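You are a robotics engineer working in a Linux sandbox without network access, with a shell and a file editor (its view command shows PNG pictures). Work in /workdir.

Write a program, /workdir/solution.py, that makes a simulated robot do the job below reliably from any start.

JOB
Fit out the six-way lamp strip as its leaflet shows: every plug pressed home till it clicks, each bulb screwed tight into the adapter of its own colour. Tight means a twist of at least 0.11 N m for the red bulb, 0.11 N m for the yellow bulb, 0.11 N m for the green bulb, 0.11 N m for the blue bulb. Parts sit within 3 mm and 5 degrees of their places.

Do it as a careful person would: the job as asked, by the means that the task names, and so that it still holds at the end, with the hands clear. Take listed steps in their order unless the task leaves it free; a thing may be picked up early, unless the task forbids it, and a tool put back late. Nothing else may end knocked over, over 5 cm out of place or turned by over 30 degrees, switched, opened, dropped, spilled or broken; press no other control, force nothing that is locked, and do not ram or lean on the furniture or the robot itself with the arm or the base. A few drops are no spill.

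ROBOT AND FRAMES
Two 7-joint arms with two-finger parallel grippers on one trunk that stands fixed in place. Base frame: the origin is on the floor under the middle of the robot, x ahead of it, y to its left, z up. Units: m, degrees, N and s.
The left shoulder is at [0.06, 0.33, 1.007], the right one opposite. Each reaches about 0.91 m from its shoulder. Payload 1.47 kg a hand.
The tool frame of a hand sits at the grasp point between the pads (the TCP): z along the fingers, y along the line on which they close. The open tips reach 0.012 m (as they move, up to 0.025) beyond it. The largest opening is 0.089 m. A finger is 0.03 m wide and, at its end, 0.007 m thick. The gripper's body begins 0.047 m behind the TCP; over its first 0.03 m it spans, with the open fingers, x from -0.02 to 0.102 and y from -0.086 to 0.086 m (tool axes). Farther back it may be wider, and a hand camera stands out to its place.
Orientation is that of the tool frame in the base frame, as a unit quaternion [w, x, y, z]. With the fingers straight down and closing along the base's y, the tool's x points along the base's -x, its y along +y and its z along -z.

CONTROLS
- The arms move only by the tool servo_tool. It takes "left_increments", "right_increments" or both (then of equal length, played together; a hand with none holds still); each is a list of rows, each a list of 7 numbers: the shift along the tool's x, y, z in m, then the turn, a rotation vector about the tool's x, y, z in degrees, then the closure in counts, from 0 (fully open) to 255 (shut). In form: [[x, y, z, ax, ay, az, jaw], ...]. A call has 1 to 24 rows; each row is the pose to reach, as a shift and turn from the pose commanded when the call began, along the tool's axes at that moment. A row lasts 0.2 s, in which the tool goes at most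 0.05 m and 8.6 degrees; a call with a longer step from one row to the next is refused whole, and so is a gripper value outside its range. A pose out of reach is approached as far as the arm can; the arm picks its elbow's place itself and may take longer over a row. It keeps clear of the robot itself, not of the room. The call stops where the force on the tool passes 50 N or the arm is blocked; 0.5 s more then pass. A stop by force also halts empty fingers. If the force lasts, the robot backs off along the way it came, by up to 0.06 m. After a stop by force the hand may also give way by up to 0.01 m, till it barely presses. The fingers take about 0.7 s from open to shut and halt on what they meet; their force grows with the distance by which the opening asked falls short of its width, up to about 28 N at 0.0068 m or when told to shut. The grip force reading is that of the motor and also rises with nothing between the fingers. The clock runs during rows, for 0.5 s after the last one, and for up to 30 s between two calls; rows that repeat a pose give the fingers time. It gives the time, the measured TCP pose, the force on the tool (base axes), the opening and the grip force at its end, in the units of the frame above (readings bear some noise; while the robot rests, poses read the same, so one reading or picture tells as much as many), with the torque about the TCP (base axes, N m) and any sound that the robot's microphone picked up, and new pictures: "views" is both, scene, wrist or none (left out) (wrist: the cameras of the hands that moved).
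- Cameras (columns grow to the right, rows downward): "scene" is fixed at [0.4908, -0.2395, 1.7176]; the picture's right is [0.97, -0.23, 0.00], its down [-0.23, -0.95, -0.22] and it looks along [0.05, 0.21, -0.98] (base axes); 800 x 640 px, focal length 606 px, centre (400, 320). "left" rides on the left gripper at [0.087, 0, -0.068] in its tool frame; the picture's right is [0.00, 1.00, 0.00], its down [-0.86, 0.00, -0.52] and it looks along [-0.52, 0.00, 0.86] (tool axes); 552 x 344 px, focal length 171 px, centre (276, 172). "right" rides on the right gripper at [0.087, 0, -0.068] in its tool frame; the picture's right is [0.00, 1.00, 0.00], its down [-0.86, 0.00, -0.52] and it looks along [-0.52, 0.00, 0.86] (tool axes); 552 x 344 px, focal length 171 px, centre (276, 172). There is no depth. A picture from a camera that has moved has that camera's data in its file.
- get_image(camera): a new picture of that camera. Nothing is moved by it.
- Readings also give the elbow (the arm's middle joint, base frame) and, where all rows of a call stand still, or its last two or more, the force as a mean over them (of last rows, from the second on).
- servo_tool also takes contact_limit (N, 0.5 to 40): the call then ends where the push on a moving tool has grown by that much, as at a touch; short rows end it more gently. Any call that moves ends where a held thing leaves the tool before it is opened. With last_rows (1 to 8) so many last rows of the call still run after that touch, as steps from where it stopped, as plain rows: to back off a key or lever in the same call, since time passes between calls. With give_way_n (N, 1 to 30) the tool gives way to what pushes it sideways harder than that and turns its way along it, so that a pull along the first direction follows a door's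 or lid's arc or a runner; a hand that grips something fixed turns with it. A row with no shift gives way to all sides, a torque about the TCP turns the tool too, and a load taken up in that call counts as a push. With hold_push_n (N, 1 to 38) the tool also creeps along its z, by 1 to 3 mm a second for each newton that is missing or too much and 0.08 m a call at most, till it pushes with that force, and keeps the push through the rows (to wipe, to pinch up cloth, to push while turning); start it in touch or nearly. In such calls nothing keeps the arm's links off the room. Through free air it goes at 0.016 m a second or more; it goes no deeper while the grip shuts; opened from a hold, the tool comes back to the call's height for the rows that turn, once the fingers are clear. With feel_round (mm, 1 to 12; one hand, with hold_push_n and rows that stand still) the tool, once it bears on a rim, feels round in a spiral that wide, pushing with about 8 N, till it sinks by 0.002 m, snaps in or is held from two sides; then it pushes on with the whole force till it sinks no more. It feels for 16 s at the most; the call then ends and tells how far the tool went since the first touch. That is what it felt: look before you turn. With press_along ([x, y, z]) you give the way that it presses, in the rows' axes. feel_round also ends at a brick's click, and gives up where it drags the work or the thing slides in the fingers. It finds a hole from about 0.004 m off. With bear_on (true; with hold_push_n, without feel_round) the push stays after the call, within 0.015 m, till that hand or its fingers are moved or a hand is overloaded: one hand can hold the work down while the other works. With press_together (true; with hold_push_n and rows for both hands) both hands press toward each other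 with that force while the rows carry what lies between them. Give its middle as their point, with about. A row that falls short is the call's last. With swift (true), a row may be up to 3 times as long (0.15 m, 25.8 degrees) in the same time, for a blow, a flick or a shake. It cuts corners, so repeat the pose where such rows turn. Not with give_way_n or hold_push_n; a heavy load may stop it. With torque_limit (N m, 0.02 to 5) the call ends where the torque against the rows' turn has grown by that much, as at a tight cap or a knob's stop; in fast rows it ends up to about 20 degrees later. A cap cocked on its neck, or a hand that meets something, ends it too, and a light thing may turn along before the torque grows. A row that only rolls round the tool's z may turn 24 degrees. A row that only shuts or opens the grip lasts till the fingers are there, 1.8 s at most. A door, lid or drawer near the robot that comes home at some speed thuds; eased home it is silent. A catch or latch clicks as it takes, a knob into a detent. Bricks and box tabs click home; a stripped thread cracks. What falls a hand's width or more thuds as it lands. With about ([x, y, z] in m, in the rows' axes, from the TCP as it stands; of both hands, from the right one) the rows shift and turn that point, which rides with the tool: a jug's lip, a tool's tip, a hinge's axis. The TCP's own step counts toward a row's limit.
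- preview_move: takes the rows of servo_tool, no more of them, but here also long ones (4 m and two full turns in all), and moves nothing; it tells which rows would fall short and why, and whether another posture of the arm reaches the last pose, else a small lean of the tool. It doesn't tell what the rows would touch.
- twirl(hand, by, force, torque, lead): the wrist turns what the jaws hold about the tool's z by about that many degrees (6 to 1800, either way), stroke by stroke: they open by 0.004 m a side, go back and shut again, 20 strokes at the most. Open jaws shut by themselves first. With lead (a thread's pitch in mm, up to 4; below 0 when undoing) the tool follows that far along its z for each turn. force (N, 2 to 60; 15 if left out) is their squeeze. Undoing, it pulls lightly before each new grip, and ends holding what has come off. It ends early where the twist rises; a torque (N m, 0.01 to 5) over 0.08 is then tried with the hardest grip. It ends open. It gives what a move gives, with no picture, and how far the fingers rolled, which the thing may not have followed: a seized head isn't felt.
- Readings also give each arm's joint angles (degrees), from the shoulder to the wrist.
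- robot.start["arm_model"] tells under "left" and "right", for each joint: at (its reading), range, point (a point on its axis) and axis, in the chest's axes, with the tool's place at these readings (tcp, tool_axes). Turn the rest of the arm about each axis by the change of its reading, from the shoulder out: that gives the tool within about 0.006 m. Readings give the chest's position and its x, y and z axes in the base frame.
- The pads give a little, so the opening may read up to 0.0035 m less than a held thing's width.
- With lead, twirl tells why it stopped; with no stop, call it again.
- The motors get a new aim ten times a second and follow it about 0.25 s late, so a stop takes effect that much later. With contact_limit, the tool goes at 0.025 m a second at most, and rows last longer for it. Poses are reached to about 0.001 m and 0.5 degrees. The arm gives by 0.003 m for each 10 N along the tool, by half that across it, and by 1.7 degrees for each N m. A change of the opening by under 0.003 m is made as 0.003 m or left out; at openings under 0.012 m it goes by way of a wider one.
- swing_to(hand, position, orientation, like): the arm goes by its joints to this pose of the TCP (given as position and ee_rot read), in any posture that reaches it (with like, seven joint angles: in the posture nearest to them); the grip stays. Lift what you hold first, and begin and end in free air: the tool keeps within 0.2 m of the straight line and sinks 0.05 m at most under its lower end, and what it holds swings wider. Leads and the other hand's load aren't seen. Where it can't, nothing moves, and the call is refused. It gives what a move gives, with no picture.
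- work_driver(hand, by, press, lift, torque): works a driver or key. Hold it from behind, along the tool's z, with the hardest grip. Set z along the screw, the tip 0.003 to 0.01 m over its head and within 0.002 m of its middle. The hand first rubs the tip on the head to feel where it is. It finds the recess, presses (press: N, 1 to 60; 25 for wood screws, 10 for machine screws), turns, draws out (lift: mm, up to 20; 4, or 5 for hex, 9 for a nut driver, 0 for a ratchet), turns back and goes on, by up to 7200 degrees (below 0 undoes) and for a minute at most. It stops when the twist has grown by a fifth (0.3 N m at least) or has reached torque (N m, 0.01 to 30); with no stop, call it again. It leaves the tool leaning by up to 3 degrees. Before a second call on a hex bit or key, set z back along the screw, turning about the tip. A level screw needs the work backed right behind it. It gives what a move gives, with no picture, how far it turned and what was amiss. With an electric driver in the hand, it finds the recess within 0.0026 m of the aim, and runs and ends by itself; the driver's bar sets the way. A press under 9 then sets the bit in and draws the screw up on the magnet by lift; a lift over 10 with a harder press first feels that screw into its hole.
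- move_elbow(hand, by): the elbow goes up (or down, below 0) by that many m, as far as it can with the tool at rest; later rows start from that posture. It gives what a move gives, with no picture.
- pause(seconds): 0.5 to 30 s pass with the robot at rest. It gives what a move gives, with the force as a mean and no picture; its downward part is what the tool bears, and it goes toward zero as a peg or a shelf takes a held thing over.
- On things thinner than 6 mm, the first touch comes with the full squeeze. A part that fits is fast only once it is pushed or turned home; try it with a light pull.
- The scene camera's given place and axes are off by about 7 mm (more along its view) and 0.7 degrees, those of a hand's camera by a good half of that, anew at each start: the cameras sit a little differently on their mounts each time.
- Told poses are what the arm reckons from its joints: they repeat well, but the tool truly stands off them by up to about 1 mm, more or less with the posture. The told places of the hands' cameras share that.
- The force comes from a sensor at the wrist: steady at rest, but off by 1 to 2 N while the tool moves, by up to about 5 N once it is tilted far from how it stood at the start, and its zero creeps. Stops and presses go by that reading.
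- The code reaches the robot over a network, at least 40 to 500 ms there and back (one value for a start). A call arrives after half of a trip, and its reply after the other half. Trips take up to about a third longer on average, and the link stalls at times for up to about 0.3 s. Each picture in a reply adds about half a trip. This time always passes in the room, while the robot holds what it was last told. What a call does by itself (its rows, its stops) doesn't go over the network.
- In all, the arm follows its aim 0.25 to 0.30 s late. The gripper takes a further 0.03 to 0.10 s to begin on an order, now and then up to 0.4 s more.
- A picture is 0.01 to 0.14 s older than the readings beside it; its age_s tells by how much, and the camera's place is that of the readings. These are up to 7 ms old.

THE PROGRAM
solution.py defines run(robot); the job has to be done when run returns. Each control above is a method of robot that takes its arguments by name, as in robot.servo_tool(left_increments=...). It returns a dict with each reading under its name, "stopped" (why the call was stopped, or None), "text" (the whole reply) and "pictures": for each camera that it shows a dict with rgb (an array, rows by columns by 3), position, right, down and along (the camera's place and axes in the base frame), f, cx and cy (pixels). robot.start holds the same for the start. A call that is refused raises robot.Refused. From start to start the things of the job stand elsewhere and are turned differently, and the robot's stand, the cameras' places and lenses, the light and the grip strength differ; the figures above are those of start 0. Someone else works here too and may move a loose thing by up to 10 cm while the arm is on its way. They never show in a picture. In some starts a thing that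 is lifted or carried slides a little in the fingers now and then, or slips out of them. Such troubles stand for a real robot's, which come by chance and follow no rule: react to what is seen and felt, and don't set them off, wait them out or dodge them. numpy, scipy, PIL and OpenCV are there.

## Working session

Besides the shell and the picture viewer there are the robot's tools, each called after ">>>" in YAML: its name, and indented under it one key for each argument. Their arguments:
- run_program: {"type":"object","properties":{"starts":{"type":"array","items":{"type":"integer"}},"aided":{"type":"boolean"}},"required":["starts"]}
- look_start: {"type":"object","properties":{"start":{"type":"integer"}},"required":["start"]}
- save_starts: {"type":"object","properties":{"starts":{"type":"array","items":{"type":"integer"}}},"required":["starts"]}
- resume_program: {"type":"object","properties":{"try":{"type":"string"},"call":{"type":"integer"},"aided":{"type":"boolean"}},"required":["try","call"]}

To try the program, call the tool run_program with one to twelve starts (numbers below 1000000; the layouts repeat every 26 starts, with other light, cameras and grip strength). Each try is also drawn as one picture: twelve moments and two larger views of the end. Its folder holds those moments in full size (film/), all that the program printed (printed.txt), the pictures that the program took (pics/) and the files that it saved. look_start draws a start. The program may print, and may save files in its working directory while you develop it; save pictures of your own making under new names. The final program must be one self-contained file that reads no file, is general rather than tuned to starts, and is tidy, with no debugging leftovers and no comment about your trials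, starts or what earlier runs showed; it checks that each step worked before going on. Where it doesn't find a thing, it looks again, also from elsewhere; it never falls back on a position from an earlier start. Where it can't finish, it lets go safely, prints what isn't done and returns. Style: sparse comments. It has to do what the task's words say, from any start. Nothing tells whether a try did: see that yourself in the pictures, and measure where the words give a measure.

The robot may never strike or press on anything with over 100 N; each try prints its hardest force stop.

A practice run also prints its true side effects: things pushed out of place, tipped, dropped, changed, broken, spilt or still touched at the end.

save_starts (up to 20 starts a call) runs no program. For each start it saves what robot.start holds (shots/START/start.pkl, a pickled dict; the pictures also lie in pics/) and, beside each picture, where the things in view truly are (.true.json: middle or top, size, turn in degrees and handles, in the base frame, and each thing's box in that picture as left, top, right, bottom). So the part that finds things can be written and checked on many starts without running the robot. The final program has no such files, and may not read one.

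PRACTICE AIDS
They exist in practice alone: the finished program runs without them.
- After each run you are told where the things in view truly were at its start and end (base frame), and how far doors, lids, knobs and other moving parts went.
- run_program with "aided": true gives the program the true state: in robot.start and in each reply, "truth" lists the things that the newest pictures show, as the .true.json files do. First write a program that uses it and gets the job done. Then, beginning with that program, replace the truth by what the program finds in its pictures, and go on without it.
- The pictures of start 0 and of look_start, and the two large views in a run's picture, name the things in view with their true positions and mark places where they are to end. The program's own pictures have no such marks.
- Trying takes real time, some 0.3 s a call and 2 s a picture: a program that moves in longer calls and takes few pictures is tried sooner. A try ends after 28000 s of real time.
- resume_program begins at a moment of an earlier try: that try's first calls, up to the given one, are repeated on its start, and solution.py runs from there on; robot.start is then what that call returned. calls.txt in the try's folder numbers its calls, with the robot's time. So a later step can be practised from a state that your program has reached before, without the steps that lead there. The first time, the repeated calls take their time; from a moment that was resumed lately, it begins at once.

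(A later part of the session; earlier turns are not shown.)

View /workdir/tmp/a.png

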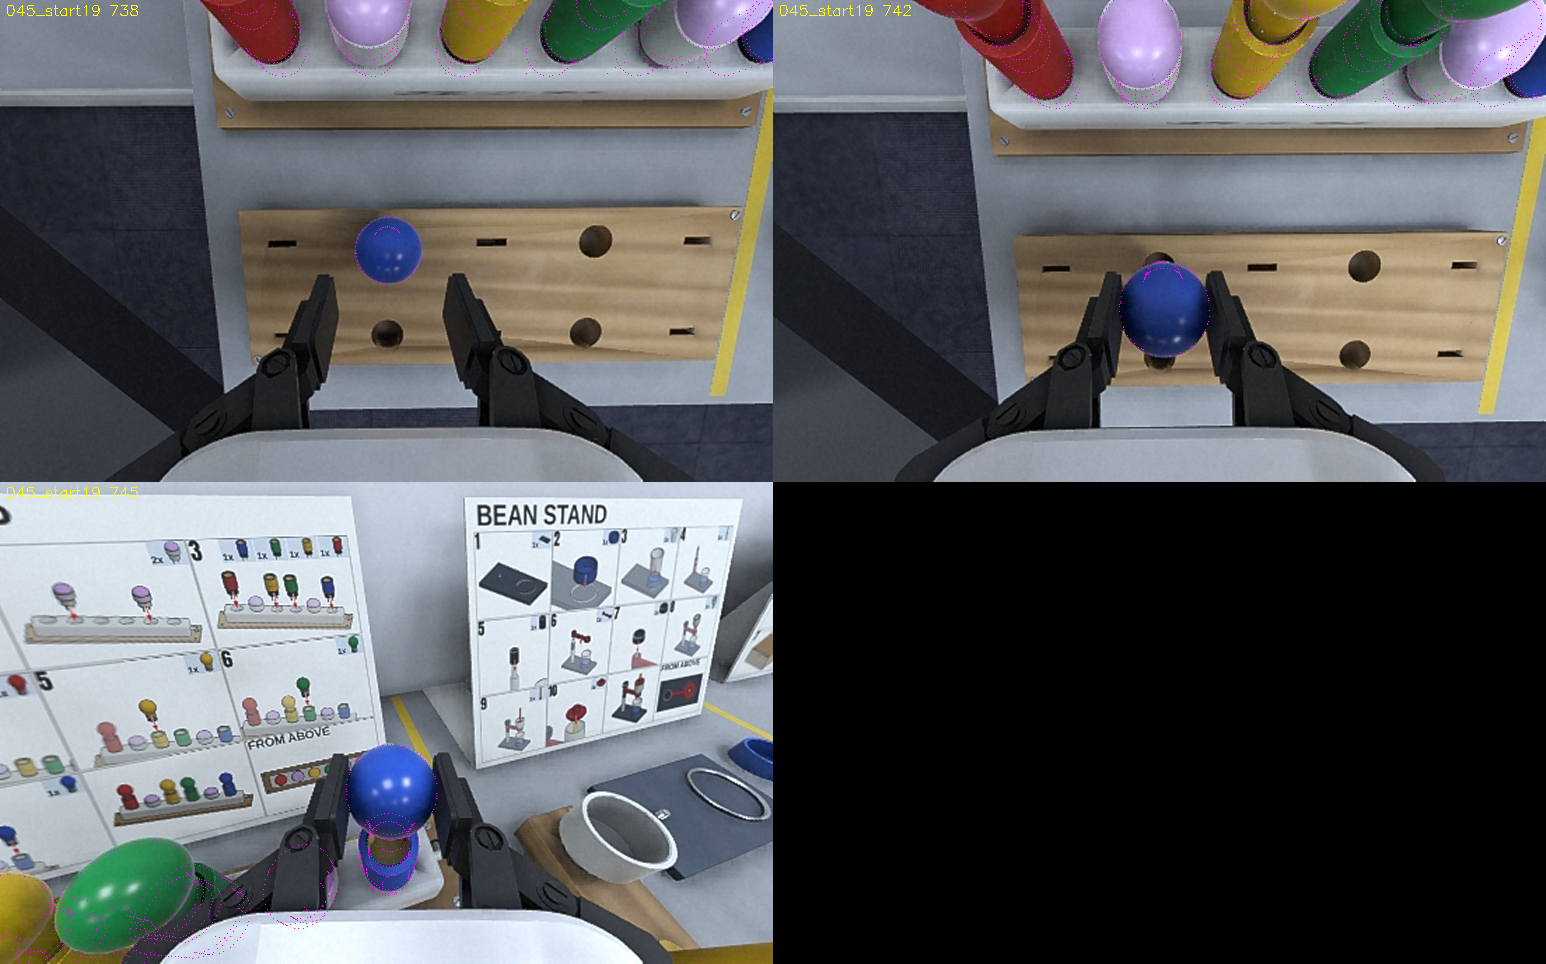

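```bash
cd /workdir && ls && wc -l src/*
```

```text
build.py
exp
lf.sh
lg.sh
lib.py
mont.py
pics
runs
seq.sh
shots
solution.py
src
start0
sub.py
tmp
   116 src/a_geom.py
   265 src/b_solids.py
   262 src/c_vision.py
   243 src/d_parts.py
   134 src/e_arm.py
   106 src/f_hand.py
   149 src/g_plan.py
   265 src/h_cell.py
   350 src/i_handling.py
   177 src/j_job.py
  2067 total
```

```bash
cd /workdir && cat src/a_geom.py src/b_solids.py src/d_parts.py
```

```text
"""Fit out the six-way lamp strip: night lights, adapters, then the bulbs, in the leaflet's order."""
from contextlib import suppress
from functools import lru_cache
from itertools import product

import cv2
import numpy as np
from scipy.ndimage import map_coordinates
from scipy.spatial.transform import Rotation

MM = 1e-3
EX, EY, EZ = np.eye(3)

# The kit's measures. Rack and strip frames: origin mid top face, x along, y toward the leaflet.
RACK_HALF, RACK_HEIGHT = np.array([204, 67.5]) * MM, 25 * MM
HOLES = np.array([[x, y, 0] for y in (-40, 40) for x in (-86, 86)]) * MM
SLOTS = np.array([[x, y, 0] for y in (-40, 40) for x in (-172, 0, 172)]) * MM
HOLE_RADIUS, SLOT_HALF = 13.55 * MM, np.array([12, 2.6]) * MM
TABLE_CORNER = np.array([-248, -136]) * MM
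STRIP_HALF, STRIP_HEIGHT = np.array([196, 27]) * MM, 50 * MM
SOCKETS = np.array([[64 * (i - 2.5), 0, 0] for i in range(6)]) * MM
SOCKET_RADIUS, SOCKET_DEPTH, SOCKET_TURN = 19.2 * MM, 17 * MM, 45.0
PIN_SPREAD, PIN_LENGTH, PIN_HOLE_RADIUS = 9.5 * MM, 19 * MM, 2.45 * MM
HOLE_DEPTH, THREAD_DEPTH, THREAD_LEAD, THREAD_TURN = 23 * MM, 13.7 * MM, 3.6 * MM, 720
FULL_GAP = 88.8 * MM


def unit(v):
    v = np.asarray(v, float)
    return v / np.maximum(np.linalg.norm(v, axis=-1, keepdims=True), 1e-12)


def dot(a, b):
    return (a * b).sum(-1)


def grid(*ticks):
    return np.stack(np.meshgrid(*ticks), -1).reshape(-1, len(ticks))


def turn(axis, degrees):
    return Rotation.from_rotvec(np.radians(degrees) * unit(axis)).as_matrix()


def spin(vector):
    return Rotation.from_rotvec(vector).as_matrix()


def heading(degrees):
    a = np.radians(degrees)
    return np.stack([np.cos(a), np.sin(a), 0 * a], -1)


def bearing(v):
    return np.degrees(np.arctan2(v[1], v[0]))


def wrap(degrees, period=360):
    return (degrees + period / 2) % period - period / 2


def angle_between(a, b):
    return np.degrees(np.arccos(np.clip(dot(unit(a), unit(b)), -1, 1)))


class Pose:
    def __init__(self, p, R=np.eye(3)):
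        self.p, self.R = np.array(p, float), np.array(R, float)

    def __matmul__(self, other):
        return Pose(self.at(other.p), self.R @ other.R)

    def at(self, points):
        return np.asarray(points) @ self.R.T + self.p

    def local(self, points):
        return (np.asarray(points) - self.p) @ self.R

    def inverse(self):
        return Pose(-self.p @ self.R, self.R.T)

    def shifted(self, by):
        return Pose(self.p + by, self.R)

    def nudged(self, x):
        return self @ Pose(x[:3], spin(x[3:6]))

    def as_nudge(self):
        return np.r_[self.p, Rotation.from_matrix(self.R).as_rotvec()]

    @property
    def z(self):
        return self.R[:, 2]


def level(x, y, z, yaw):
    return Pose([x, y, z], turn(EZ, yaw))


def clockwise(first, last):
    """The turn from one pose to another, seen from above."""
    return -Rotation.from_matrix(last.R @ first.R.T).as_rotvec(degrees=True)[2]


def about(centre, axis, degrees):
    R = turn(axis, degrees)
    return Pose(centre - R @ centre, R)


def along(p, axis, side=EX):
    """The pose at p whose z is the axis and whose x is nearest to side."""
    z = unit(axis)
    if abs(unit(side) @ z) > 0.99:
        side = np.cross(z, EY if abs(z[1]) < 0.7 else EX)
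    x = unit(side - (side @ z) * z)
    return Pose(p, np.c_[x, np.cross(z, x), z])
# ---------------------------------------------------------------- solids

class Box:
    def __init__(self, frame, low, high):
        low, high = np.minimum(low, high), np.maximum(low, high)
        self.pose, self.half = frame @ Pose((low + high) / 2), (high - low) / 2
        self.centre, self.size = self.pose.p, np.linalg.norm(self.half)
        self.extent = np.abs(self.pose.R) @ self.half

    def distance(self, points):
        d = np.abs(self.pose.local(points)) - self.half
        return np.linalg.norm(np.maximum(d, 0), axis=-1) + np.minimum(d.max(-1), 0)

    def skin(self, step):
        points = grid(*(np.linspace(-1, 1, int(np.ceil(2 * h / step)) + 1) for h in self.half))
        return self.pose.at(points[np.abs(points).max(1) == 1] * self.half)


def arc(h, half_height, radius, first, last, steps, paint):
    return [(h + half_height * np.sin(a), radius * np.cos(a), paint)
            for a in np.radians(np.linspace(first, last, steps))]


class Shape:
    """A turned body. Its profile lists (height, radius, paint of the face that follows), in mm."""

    def __init__(self, profile, waist, holds, radius, pins):
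        self.corners = np.array([c[:2] for c in profile]) * MM
        self.paints = [c[2] for c in profile[:-1]]
        self.holds, self.radius, self.pins = np.array(holds) * MM, radius * MM, pins
        self.grip, self.waist = self.holds[0], np.array(waist) * MM
        self.top = self.corners[:, 0].max()
        self.foot = -PIN_LENGTH if pins else 0.0
        rings = []
        for i, (a, b) in enumerate(zip(self.corners, self.corners[1:])):
            dh, dr = unit(b - a)
            for t in np.linspace(0, 1, 1 + int(np.ceil(np.linalg.norm(b - a) / (3 * MM)))):
                rings.append([*(a + t * (b - a)), -dr, dh, i])
        h, r, nh, nr, face = np.array(rings).T
        self.face = face.astype(int)
        self.ring_paint = np.array(self.paints)[self.face]
        self.out = heading(np.arange(48) * 7.5)
        self.points = r[:, None, None] * self.out + h[:, None, None] * EZ
        self.normals = nr[:, None, None] * self.out + nh[:, None, None] * EZ
        self.ends = np.vstack([*self.points, *[PIN_SPREAD * self.out - PIN_LENGTH * EZ] * pins])
        self.table = self._distance_table()

    def _distance_table(self):
        h, r = np.mgrid[-60:140:0.5, 0:80:0.5] * MM
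        spot = np.stack([h, r], -1)
        pieces = list(zip(self.corners, self.corners[1:]))
        table, crossings = np.full(h.shape, np.inf), np.zeros(h.shape, int)
        for a, b in pieces:
            t = np.clip((spot - a) @ (b - a) / ((b - a) @ (b - a)), 0, 1)
            table = np.minimum(table, np.linalg.norm(spot - a - t[..., None] * (b - a), axis=-1))
            if a[0] != b[0]:
                wall = a[1] + (h - a[0]) * (b[1] - a[1]) / (b[0] - a[0])
                crossings += ((a[0] > h) != (b[0] > h)) & (wall > r)
        return np.where(crossings % 2, -table, table)

    def distance(self, points):
        h, r = points[..., 2] / MM, np.hypot(points[..., 0], points[..., 1]) / MM
        i, j = np.clip(h, -60, 139), np.minimum(r, 79)
        return self.table[np.rint(2 * i + 120).astype(int), np.rint(2 * j).astype(int)] + np.hypot(h - i, r - j) * MM

    def outline(self, eye):
        """Edges seen from eye (own frame): points, normals of their planes of sight, paints within."""
        P, N, paint = self.points, self.normals, np.repeat(self.ring_paint[:, None], 48, 1)
        facing = dot(N, unit(eye - P))
        found = []
        for shift in ((0, -1), (-1, 0)):
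            P2, N2, facing2, paint2 = (np.roll(a, shift, (0, 1)) for a in (P, N, facing, paint))
            rim = (facing * facing2 < 0) & (np.hypot(P[..., 0], P[..., 1]) > 3 * MM)
            if shift[0]:
                joint = (np.diff(self.face, append=self.face[-1]) > 0)[:, None]
                rim &= joint
                seam = joint & (paint != paint2) & (facing > 0.1) & (facing2 > 0.1)
                seam &= (paint == "colour") | (paint2 == "colour")
                tangent = np.broadcast_to(np.cross(EZ, self.out), P.shape)[seam]
                away = np.where(paint[seam] == "colour", 1, -1)[:, None]
                found.append((P[seam], away * unit(np.cross(eye - P[seam], tangent)),
                              np.full(seam.sum(), "colour")))
            t = (facing[rim] / (facing[rim] - facing2[rim]))[:, None]
            found.append((P[rim] + t * (P2[rim] - P[rim]), unit(N[rim] + t * (N2[rim] - N[rim])),
                          np.where(facing[rim] > 0, paint[rim], paint2[rim])))
        points, normals, paints = (np.concatenate(a) for a in zip(*found))
        keep = np.unique(np.rint(points / (2.5 * MM)), axis=0, return_index=True)[1]
        return points[keep], normals[keep], paints[keep]


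SHAPES = {
    "night light": Shape([(0, 0, "pale"), (0, 18, "pale"), (19, 18, "pale"), (19, 23.1, "pale")]
                         + [(h, r, "colour") for h, r in ((39, 23.1), (43, 22.5), (46.2, 21), (48.9, 18.5),
                                                          (51.1, 15.2), (52.7, 11), (53.7, 6.1), (54, 0))],
                         waist=(20, 40), holds=(30, 35), radius=23.5, pins=True),
    "adapter": Shape([(0, 0, "dark"), (0, 18, "dark"), (20, 18, "colour"), (20, 20.5, "colour"),
                      (62, 20.5, "colour"), (62, 14.5, "bore"), (40, 14.5, "bore"), (40, 0, "bore")],
                     waist=(20, 62), holds=(42, 50), radius=20.5, pins=True),
    "bulb": Shape([(0, 0, "bore"), (0, 6, "bore"), (4.8, 12.3, "pale"), (23, 12.8, "colour"), (36.5, 15.2, "colour")]
                  + arc(53.5, 22.2, 22.2, -42, 90, 13, "colour"), waist=(52, 55), holds=(53.5,), radius=22.5, pins=False),
}


class Part:
    """A part of the kit. Its pose has z from foot to top and, for a plug, x from pin to pin."""

    def __init__(self, kind, colour, pose=None):
        self.kind, self.colour, self.shape, self.pose = kind, colour, SHAPES[kind], pose
        self.name = kind if kind == "night light" else f"{colour} {kind}"
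        self.size, self.extent = 0.06, np.full(3, 0.052)
        self.score, self.tries, self.rests, self.turned = 0.0, 0, 0, 0.0
        self.inspected = self.pins_known = self.stuck = False

    def moved(self, pose):
        return Part(self.kind, self.colour, pose)

    @property
    def centre(self):
        return self.pose.at(self.shape.grip * EZ)

    @property
    def tip(self):
        return self.pose.at(self.shape.foot * EZ)

    @property
    def upright(self):
        return self.pose.z[2] > 0.9

    @property
    def endwise(self):
        """For a part posed in the tool frame: whether the jaws close on its ends."""
        return abs(self.pose.z[1]) > 0.7

    @property
    def stem_hidden(self):
        """For a part posed in the tool frame: whether it is a bulb whose globe and the fingers screen its stem."""
        return self.kind == "bulb" and self.pose.z[0] > 0.5

    @property
    def span(self):
        """For a part posed in the tool frame: where along y the two pads meet it."""
        if not self.endwise:
            return self.centre[1] + np.array([-1, 1]) * self.shape.radius
        y = self.pose.at(self.shape.ends)[:, 1]
        return np.array([y.min(), y.max()])

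    @property
    def width(self):
        return float(np.round(np.ptp(self.span), 4))

    def mouth(self, turned=0):
        """Where a bulb stands in this adapter once its thread has been turned that far."""
        return self.pose @ Pose((self.shape.top - THREAD_DEPTH - THREAD_LEAD * turned / 360) * EZ)

    def distance(self, points):
        return self.shape.distance(self.pose.local(points))

    def pin_boxes(self):
        return [Box(self.pose, np.array([-0.0105, -0.0105, -PIN_LENGTH]), np.array([0.0105, 0.0105, 0]))] * self.shape.pins


def tip_reach(gap):
    return 0.012 - 0.042 + np.sqrt(0.055 ** 2 - (0.0355 - (0.0888 - gap) / 2) ** 2)


def gripper_boxes(tool, gap, with_camera=True):
    g, tip = gap / 2 / MM, tip_reach(gap) / MM
    spans = [((-26, -54, -90), (26, 54, -45)), ((-36, -52, -155), (36, 52, -90)),
             ((-59, -26, -121), (-33, 26, -81)), ((-38, -57, -186), (38, 38, -155))]
    spans += [((36, -6, -130), (72, 6, -92)), ((70, -15, -100), (105, 15, -48))] * with_camera
    fingers = [((-15.5, g, tip - 45), (15.5, g + 8, tip)), ((-9, g + 8, tip - 45), (9, g + 15.5, tip - 12)),
               ((-11, g, tip - 58), (11, g + 21, tip - 38)), ((-11, g - 8, tip - 68), (11, g + 35, tip - 52)),
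               ((-7, 40, -80), (7, 60 + 0.6 * g, tip - 64))]
    spans += [(np.multiply(a, [1, s, 1]), np.multiply(b, [1, s, 1])) for s in (-1, 1) for a, b in fingers]
    return [Box(tool, np.multiply(a, MM), np.multiply(b, MM)) for a, b in spans]


def clearance(points, padding, solids, most):
    """For each row of padded points, the distance to the nearest solid, up to most."""
    flat = points.reshape(-1, 3)
    x, y, z = np.ascontiguousarray(flat.T)
    reach = most + np.max(padding)
    distance, low, high = np.full(len(flat), reach), flat.min(0), flat.max(0)
    for solid in solids:
        a, b = solid.centre - solid.extent - reach, solid.centre + solid.extent + reach
        if (a < high).all() and (b > low).all():
            near = np.flatnonzero((z < b[2]) & (x > a[0]) & (x < b[0]) & (y > a[1]) & (y < b[1]))
            distance[near] = np.minimum(distance[near], solid.distance(flat[near]))
    return np.minimum((distance.reshape(points.shape[:-1]) - padding).min(-1), most)


def shortfall(room, wanted):
    return np.maximum(1 - room / wanted, 0) ** 2


class Body:
    """Points on a gripper, and on what it holds, in the tool frame."""

    def __init__(self, gap, load=None, fine=False):
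        boxes = gripper_boxes(Pose(np.zeros(3)), gap)
        tips = [box.centre[2] > -0.025 for box in boxes]
        skins = [box.skin(0.007 if tip and fine else 0.02) for box, tip in zip(boxes, tips)]
        pads = [0 if tip else 3 * MM for tip in tips]
        if load:
            skins += [load.pose.at(load.shape.points[::2, ::6].reshape(-1, 3)), *(p.skin(0.02) for p in load.pin_boxes())]
        self.points = np.concatenate(skins)
        self.padding = np.concatenate([np.full(len(s), pad) for s, pad in zip(skins, pads + [0, 0])])

    def room(self, p, R, solids, most):
        return clearance(self.points @ np.transpose(R, (0, 2, 1)) + np.asarray(p)[:, None], self.padding, solids, most)


@lru_cache
def gripper(gap, fine=True):
    return Body(gap, fine=fine)


class Bench:
    """The fixed things, placed by the rack and the strip."""

    def __init__(self, rack, strip):
        self.rack, self.strip = rack, strip

    @property
    def table(self):
        return self.rack.p[2] - RACK_HEIGHT

    def fixtures(self):
        rack, strip = RACK_HALF, STRIP_HALF
        return [Box(self.rack, np.r_[-rack, -RACK_HEIGHT], np.r_[rack, 0]),
                Box(self.strip, np.r_[-strip, -STRIP_HEIGHT], np.r_[strip, 0])]

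    def surroundings(self):
        """Table, the strip's board, the leaflets, the wall and the next kit, each with room to spare."""
        table = self.rack @ Pose(-RACK_HEIGHT * EZ)
        spans = [((-700, -500, -300), (900, 600, 0)), ((-226, 134, 0), (226, 226, 6.5)), ((-900, 410, 0), (900, 700, 900)),
                 ((297, -18, 0), (363, 192, 26)), ((317, 2, 0), (343, 87, 139)), ((300, 115, 0), (360, 175, 94)),
                 ((398, -75, 0), (900, 230, 60))]
        leaning = table @ Pose([0, 0.222, 0], turn(EX, -24))
        return ([Box(table, np.multiply(a, MM), np.multiply(b, MM)) for a, b in spans]
                + [Box(leaning, np.array([-0.25, 0, 0]), np.array([0.9, 0.15, 0.3]))])

    def burial(self, points):
< truncated lines 360-362 >
...box, frame, wells, radius in zip(self.fixtures(), (self.rack, self.strip), (HOLES, SOCKETS),
                                             (HOLE_RADIUS, SOCKET_RADIUS)):
            beside = np.linalg.norm(frame.local(points)[:, None, :2] - wells[:, :2], axis=2).min(1) - radius
            depth = np.maximum(depth, np.minimum(-box.distance(points), beside))
        return depth.max()

    def edges(self):
        """Rims of holes and sockets: points, tangents, the way from dark to bright, and on which fixture."""
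        rims = []
        pins = [s + k * PIN_SPREAD * heading(SOCKET_TURN) - SOCKET_DEPTH * EZ for s in SOCKETS for k in (-1, 1)]
        for frame, which, centres, radius, count in ((self.rack, 0, HOLES, HOLE_RADIUS, 20),
                                                     (self.strip, 1, SOCKETS, SOCKET_RADIUS, 24),
                                                     (self.strip, 1, pins, PIN_HOLE_RADIUS, 6)):
            out = heading(np.arange(count) * 360 / count)
            rims += [(frame.at(c + radius * out), out @ frame.R.T, np.full(count, which)) for c in centres]
        out = np.array([EX, -EX] + 3 * [EY] + 3 * [-EY])
        spots = out * np.r_[SLOT_HALF, 0] + np.outer([0, 0, -8, 0, 8, -8, 0, 8], EX) * MM
        rims += [(self.rack.at(c + spots), out @ self.rack.R.T, np.zeros(8, int)) for c in SLOTS]
        points, out, which = (np.concatenate(a) for a in zip(*rims))
        return points, np.cross(EZ, out), out, which
def stencil(view, part):
    """The part as it would show: masks of its colour, its foot and a margin round the colour, and their corner."""
    shape = part.shape
    pixels = view.project(part.pose.at(shape.points[:, ::2]))
    scale = view.f / max(view.pose.local(part.centre)[2], 0.02)
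    margin = int(np.ceil(0.004 * scale))
    corner = np.floor(pixels.min((0, 1))).astype(int) - margin - 1
    size = np.ceil(pixels.max((0, 1))).astype(int) + margin + 2 - corner
    if size.max() > 400:
        return None
    eye = part.pose.local(view.pose.p)
    canvas = np.zeros(size[::-1], np.uint8)
    faces = [i for i, paint in enumerate(shape.paints) if paint != "bore"]
    for i in sorted(faces, key=lambda i: -abs(shape.corners[i:i + 2, 0].mean() - eye[2])):
        hull = cv2.convexHull(np.rint(8 * (pixels[shape.face == i].reshape(-1, 2) - corner)).astype(np.int32))
        cv2.fillConvexPoly(canvas, hull, 1 if shape.paints[i] == "colour" else 2, shift=3)
    if part.kind == "adapter" and eye[2] > shape.top:
        mouth = pixels[shape.ring_paint == "bore"][0]
        cv2.fillConvexPoly(canvas, np.rint(8 * (mouth - corner)).astype(np.int32), 3, shift=3)
    colour = canvas == 1
    disc = cv2.getStructuringElement(cv2.MORPH_ELLIPSE, (2 * margin + 1,) * 2)
    around = (cv2.dilate(colour.astype(np.uint8), disc) > 0) & ~colour
    if part.colour == "yellow":
        around &= canvas != 3
    return colour, canvas == 2, around, corner


def cutout(image, corner, size):
    return cv2.warpAffine(image, np.float32([[1, 0, -corner[0]], [0, 1, -corner[1]]]), tuple(map(int, size)),
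                          flags=cv2.INTER_NEAREST)


def likeness(view, part, slide=0.0):
    """How well the picture shows the part (1 at best), and its pose after sliding it level by up to slide."""
    drawn = stencil(view, part)
    if drawn is None or drawn[0].sum() < 20:
        return -1.0, part.pose
    colour, foot, around, corner = drawn
    reach = int(round(slide * view.f / view.pose.local(part.centre)[2]))
    window = (corner - reach, np.array(colour.shape[::-1]) + 2 * reach)
    tint, body = (cutout(view.mask(name), *window) for name in (part.colour, part.shape.paints[2 * (part.kind == "bulb")]))
    share = {"night light": 0.4, "adapter": 0.25, "bulb": 0.0}[part.kind] * min(1, 3 * foot.sum() / colour.sum())
    weights = (1 - share) * (1.5 * colour / colour.sum() - 0.8 * around / around.sum())
    score = cv2.matchTemplate(tint, weights.astype(np.float32), cv2.TM_CCORR) - 0.5 * (1 - share)
    if part.colour == "lilac":
        glare = np.minimum(cutout(view.glare, *window), 1 - tint)
        score += cv2.matchTemplate(glare, (0.6 * (1 - share) * colour / colour.sum()).astype(np.float32), cv2.TM_CCORR)
    if share:
        score += cv2.matchTemplate(body, (share * foot / foot.sum()).astype(np.float32), cv2.TM_CCORR)
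    _, best, _, at = cv2.minMaxLoc(score)
    spot = view.cast(view.project(part.centre) + np.array(at) - reach, part.centre[2])
    return best, part.pose.shifted(spot - part.centre)


def part_edges(view, part, solids, reach):
    points, normals, paints = part.shape.outline(part.pose.local(view.pose.p))
    points, normals = part.pose.at(points), normals @ part.pose.R.T
    seen = view.sees(points, [part, *solids], reach + 2) & (paints != "bore")
    cues = np.where((paints == "colour")[:, None], COLOURS[part.colour][0], 0)
    gain, offset, found = view.edges(points[seen], normals[seen], cues[seen], reach)
    return points[seen], gain, offset, found, paints[seen]


def fit_part(views, part, spread, solids=(), reaches=(4, 3, 2, 1.5), axes=None):
    """Fit a part to its edges. spread: how far it may shift and turn about its grip point, along axes."""
    start = pivot = Pose(part.centre, np.eye(3) if axes is None else axes)
    inside, spread = pivot.inverse() @ part.pose, np.array(spread, float)
    state = np.zeros(6)
    for reach in reaches:
        fitted = part.moved(pivot @ inside)
        points, gain, offset, found, paints = (
            np.concatenate(a) for a in zip(*(part_edges(v, fitted, solids, reach) for v in views)))
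        if found.sum() < 12:
            break
        rows = twist_rows(points[found], gain[found], Pose(pivot.p, start.R))
        noise = np.where(paints[found] == "colour", 1.0, 1.6)
        state += robust_solve(rows, offset[found], np.diag(1 / spread), -state / spread, max(0.5, reach / 4), noise)
        pivot = start.nudged(state)
    fitted = part.moved(pivot @ inside)
    fitted.edges = max(len(found), 30)
    fitted.score = (found & (np.abs(offset) < 1)).sum() / fitted.edges
    return fitted


def laid(part, centre, yaw):
    axis = unit(heading(yaw) + (0.21 * EZ if part.kind == "bulb" else 0))
    return part.moved(along(centre - part.shape.grip * axis, axis, np.cross(EZ, axis)))


def blobs(view, part, height):
    """Pixels amid patches of the part's colour that are large enough."""
    mask = (view.mask(part.colour) > 0.5).astype(np.uint8)
    cv2.drawContours(mask, cv2.findContours(mask, cv2.RETR_EXTERNAL, cv2.CHAIN_APPROX_SIMPLE)[0], -1, 1, -1)
    depth = cv2.distanceTransform(mask, cv2.DIST_L2, 5)
    for _ in range(14):
        _, inner, _, pixel = cv2.minMaxLoc(depth)
        scale = view.f / max(view.pose.local(view.cast(pixel, height))[2], 0.02)
        cv2.circle(depth, pixel, int(min(max(1.6 * inner, 0.028 * scale), 200)), 0, -1)
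        if inner >= 2 and inner / scale > (0.003 if part.colour == "lilac" else 0.011):
            yield pixel


def candidates(view, part, bench, solids, sites, near=None):
    """Likely places of a part in a picture, best first: lying or standing anywhere, or at one of the sites."""
    shape, guesses, solids = part.shape, [], [*bench.fixtures(), *solids]
    floors = ((bench.table, None), (bench.rack.p[2], solids[0]), (bench.strip.p[2], solids[1]))

    def possible(spot, holder=None, height=0):
        x, y, _ = bench.rack.local(spot)
        return (abs(x) < 0.42 and -0.16 < y < 0.27 and (near is None or np.linalg.norm((spot - near)[:2]) < 0.05)
                and min(s.distance(spot) for s in solids) > 0.006
                and (not holder or holder.distance(spot - height * EZ) < 0.004))

    for pixel, (floor, holder) in product(blobs(view, part, bench.table + shape.radius), floors):
        spot = view.cast(pixel, floor + shape.radius)
        if possible(spot, holder, shape.radius) and view.sees(spot[None] + shape.radius * EZ, solids)[0]:
            back = 0.015 if part.kind == "night light" else 0
            tries = [likeness(view, laid(part, spot - back * heading(yaw), yaw), 0.014) for yaw in range(0, 360, 15)]
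            scores = np.array([t[0] for t in tries])
            peaks = (scores >= np.roll(scores, 1)) & (scores > np.roll(scores, -1))
            guesses += [tries[i] for i in np.flatnonzero(peaks & (scores > max(0.3, scores.max() - 0.2)))]
        height = shape.top - 0.015
        spot = view.cast(pixel, floor + height)
        if possible(spot, holder, height) and (holder or not shape.pins):
            guesses.append(likeness(view, part.moved(Pose(spot - height * EZ)), 0.014))
    guesses += [likeness(view, part.moved(site), 0.002) for site in sites if possible(site.at(shape.grip * EZ))]
    guesses = [(score - misfit(part.moved(pose), bench) / 2, pose) for score, pose in guesses if score > 0.3]
    guesses = distinct([part.moved(pose) for _, pose in sorted(guesses, key=lambda g: -g[0])], 5)[:12]
    return distinct(sorted((refine([view], guess, bench, solids) for guess in guesses), key=lambda p: -p.score), 3)[:6]


def distinct(parts, per_spot):
    """The first few at each spot, leaving out repeats."""
    kept = []
    for part in parts:
        near = [p for p in kept if np.linalg.norm(p.centre - part.centre) < 0.035]
        if len(near) < per_spot and not any(same_place(p.pose, part.pose) for p in near):
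            kept.append(part)
    return kept


def same_place(first, second):
    return np.linalg.norm(first.p - second.p) < 0.006 and first.z @ second.z > 0.98


def clash(first, second):
    """Whether two parts would take up the same room."""
    core = first.pose.at(np.outer(np.linspace(0, first.shape.top, 16), EZ))
    shared = np.maximum(first.distance(core), second.distance(core)) < -0.006
    return shared.any() or np.linalg.norm(first.centre - second.centre) < 0.033


def misfit(part, bench):
    return 0.3 * ramp(bench.burial(part.pose.at(part.shape.points[::2, ::4].reshape(-1, 3))), 0.003, 0.012)


def refine(views, part, bench, solids):
    """Fit a resting part to several pictures and judge how well they bear it out."""
    axis = EZ if part.upright else laid(part, part.centre, bearing(part.pose.z)).pose.z
    rested = part.moved(along(part.centre - part.shape.grip * axis, axis, part.pose.R[:, 0]))
    shift, yaw = ([0.004, 0.004, 0.0002], 1e-4) if part.upright else ([0.02, 0.02, 0.002], 0.5)
    best = fit_part(views, rested, [*shift, 0.012, 0.012, yaw], solids)
    if best.score < 0.6:
        leaning = fit_part(views, part, [0.01, 0.01, 0.01, 0.2, 0.2, yaw], solids, (6, 4, 3, 2, 1.5))
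        if leaning.score - 3 * misfit(leaning, bench) > best.score + 0.15:
            best = leaning
    weights = [ramp(in_sight(view, best, solids), 0.5, 0.9) for view in views]
    looks = np.average([0.3, *(likeness(view, best)[0] for view in views)], weights=[0.02, *weights])
    best.score = 0.65 * looks + 0.35 * best.score - misfit(best, bench)
    if best.shape.pins and not best.upright:
        best.score += 0.2 * (pin_turn(views, best, solids)[1] - 0.3)
    return best


def is_there(view, part, solids):
    return likeness(view, part)[0] > 0.3 or fit_part([view], part, [1e-4] * 6, solids, reaches=(1.5,)).score > 0.33


def fit_load(view, load):
    """A held part as the picture shows it, in the tool frame. It may have slid or swivelled between the pads."""
    tool = view.drift @ view.tool
    bulb = load.kind == "bulb"
    wobble, by_colour, lead = (0.03, 1, 0.1) if bulb else (0.004, 0.5, 0.15)
    swivels = np.zeros(1) if load.stem_hidden else np.arange(-84, 85, 12)

    def shifted(x, z, by):
        pose = about(load.centre, EY, by) @ load.pose
        return load.moved(tool @ pose.shifted(np.array([x, 0, z])))

    def judge(guess):
        return by_colour * max(likeness(view, guess)[0], 0) - 5 * np.linalg.norm(tool.local(guess.centre) - load.centre)

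    def fit(guess, swivel=0.02 if load.stem_hidden else 0.08):
        found = fit_part([view], guess, [0.003, 0.0003, 0.003, wobble, swivel, wobble], (), (8, 6, 4, 3, 2, 1.5), tool.R)
        # A bulb's globe matches at any swivel, so there it is the number of matched edges that tells.
        found.rank = judge(found) + ((found.score - 0.4) * found.edges / 70 if bulb else found.score)
        return found

    best = fit(shifted(0, 0, 0), 0.02)
    if best.score < 0.55 or bulb:
        slides = [0] if best.score > 0.55 else np.arange(-0.024, 0.025, 0.006)
        pad = tool.at(grid([-0.012, 0, 0.012], [view.gap / 2], tip_reach(view.gap) - np.arange(0, 0.03, 0.006)))
        guesses = [shifted(*change) for change in grid(slides, slides, swivels)]
        guesses = sorted((g for g in guesses if g.distance(pad).min() < 0.002), key=judge)[-6:]
        if bulb and not load.stem_hidden:
            middle = fit(guesses[-1]).centre if guesses else best.centre
            guesses = [shifted(*(tool.local(middle) - load.centre)[[0, 2]], by) for by in range(-80, 81, 8)]
        other = max(map(fit, [best, *guesses]), key=lambda found: found.rank)
        best = other if other.rank > best.rank + lead else best
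    best.pose = tool.inverse() @ best.pose
    return best


def in_sight(view, part, solids):
    """The share of the part's coloured side that nothing hides from the camera."""
    rings = part.shape.ring_paint == "colour"
    points, normals = (a[rings][:, ::4].reshape(-1, 3) for a in (part.shape.points, part.shape.normals))
    facing = dot(normals, part.pose.local(view.pose.p) - points) > 0
    return view.sees(part.pose.at(points[facing]), solids).sum() / max(facing.sum(), 1)


def pin_turn(views, part, solids=()):
    """Turn a plug's pose so that its x runs from pin to pin; also gives how clearly the pins show."""
    turns = np.arange(0, 180, 3.0)
    heights = -np.linspace(0.15, 0.85, 6) * PIN_LENGTH
    spots = (PIN_SPREAD * np.array([1, -1])[:, None, None] * heading(turns)[:, None, None] + heights[:, None] * EZ)
    points = part.pose.at(spots.reshape(-1, 3))
    total, count = np.zeros(len(turns)), np.zeros(len(turns))
    for view in views:
        across = unit(np.cross(part.pose.z, view.pose.p - points))
        light = view.sample(view.rgb, view.project(points[:, None] + np.arange(-4, 4.1)[:, None] * MM * across[:, None]))
        light = light.min(2)
        core, left, right = light[:, 3:6].mean(1), light[:, :2].mean(1), light[:, 7:].mean(1)
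        ridge = np.maximum(core - np.maximum(left, right), 0.5 * (np.minimum(left, right) - core))
        seen = view.sees(points, [part, *solids]).reshape(len(turns), -1)
        total += (np.tanh(np.maximum(ridge, 0) / 40).reshape(len(turns), -1) * seen).sum(1)
        count += seen.sum(1)
    score = total / (count + 4)
    best = score.argmax()
    near = np.abs(wrap(turns - turns[best], 180)) < 25
    weight = np.maximum(score - 0.75 * score[best], 0) * near + 1e-9 * near
    angle = turns[best] + (weight @ wrap(turns - turns[best], 180)) / weight.sum()
    return part.pose @ level(0, 0, 0, angle), score[best]
```

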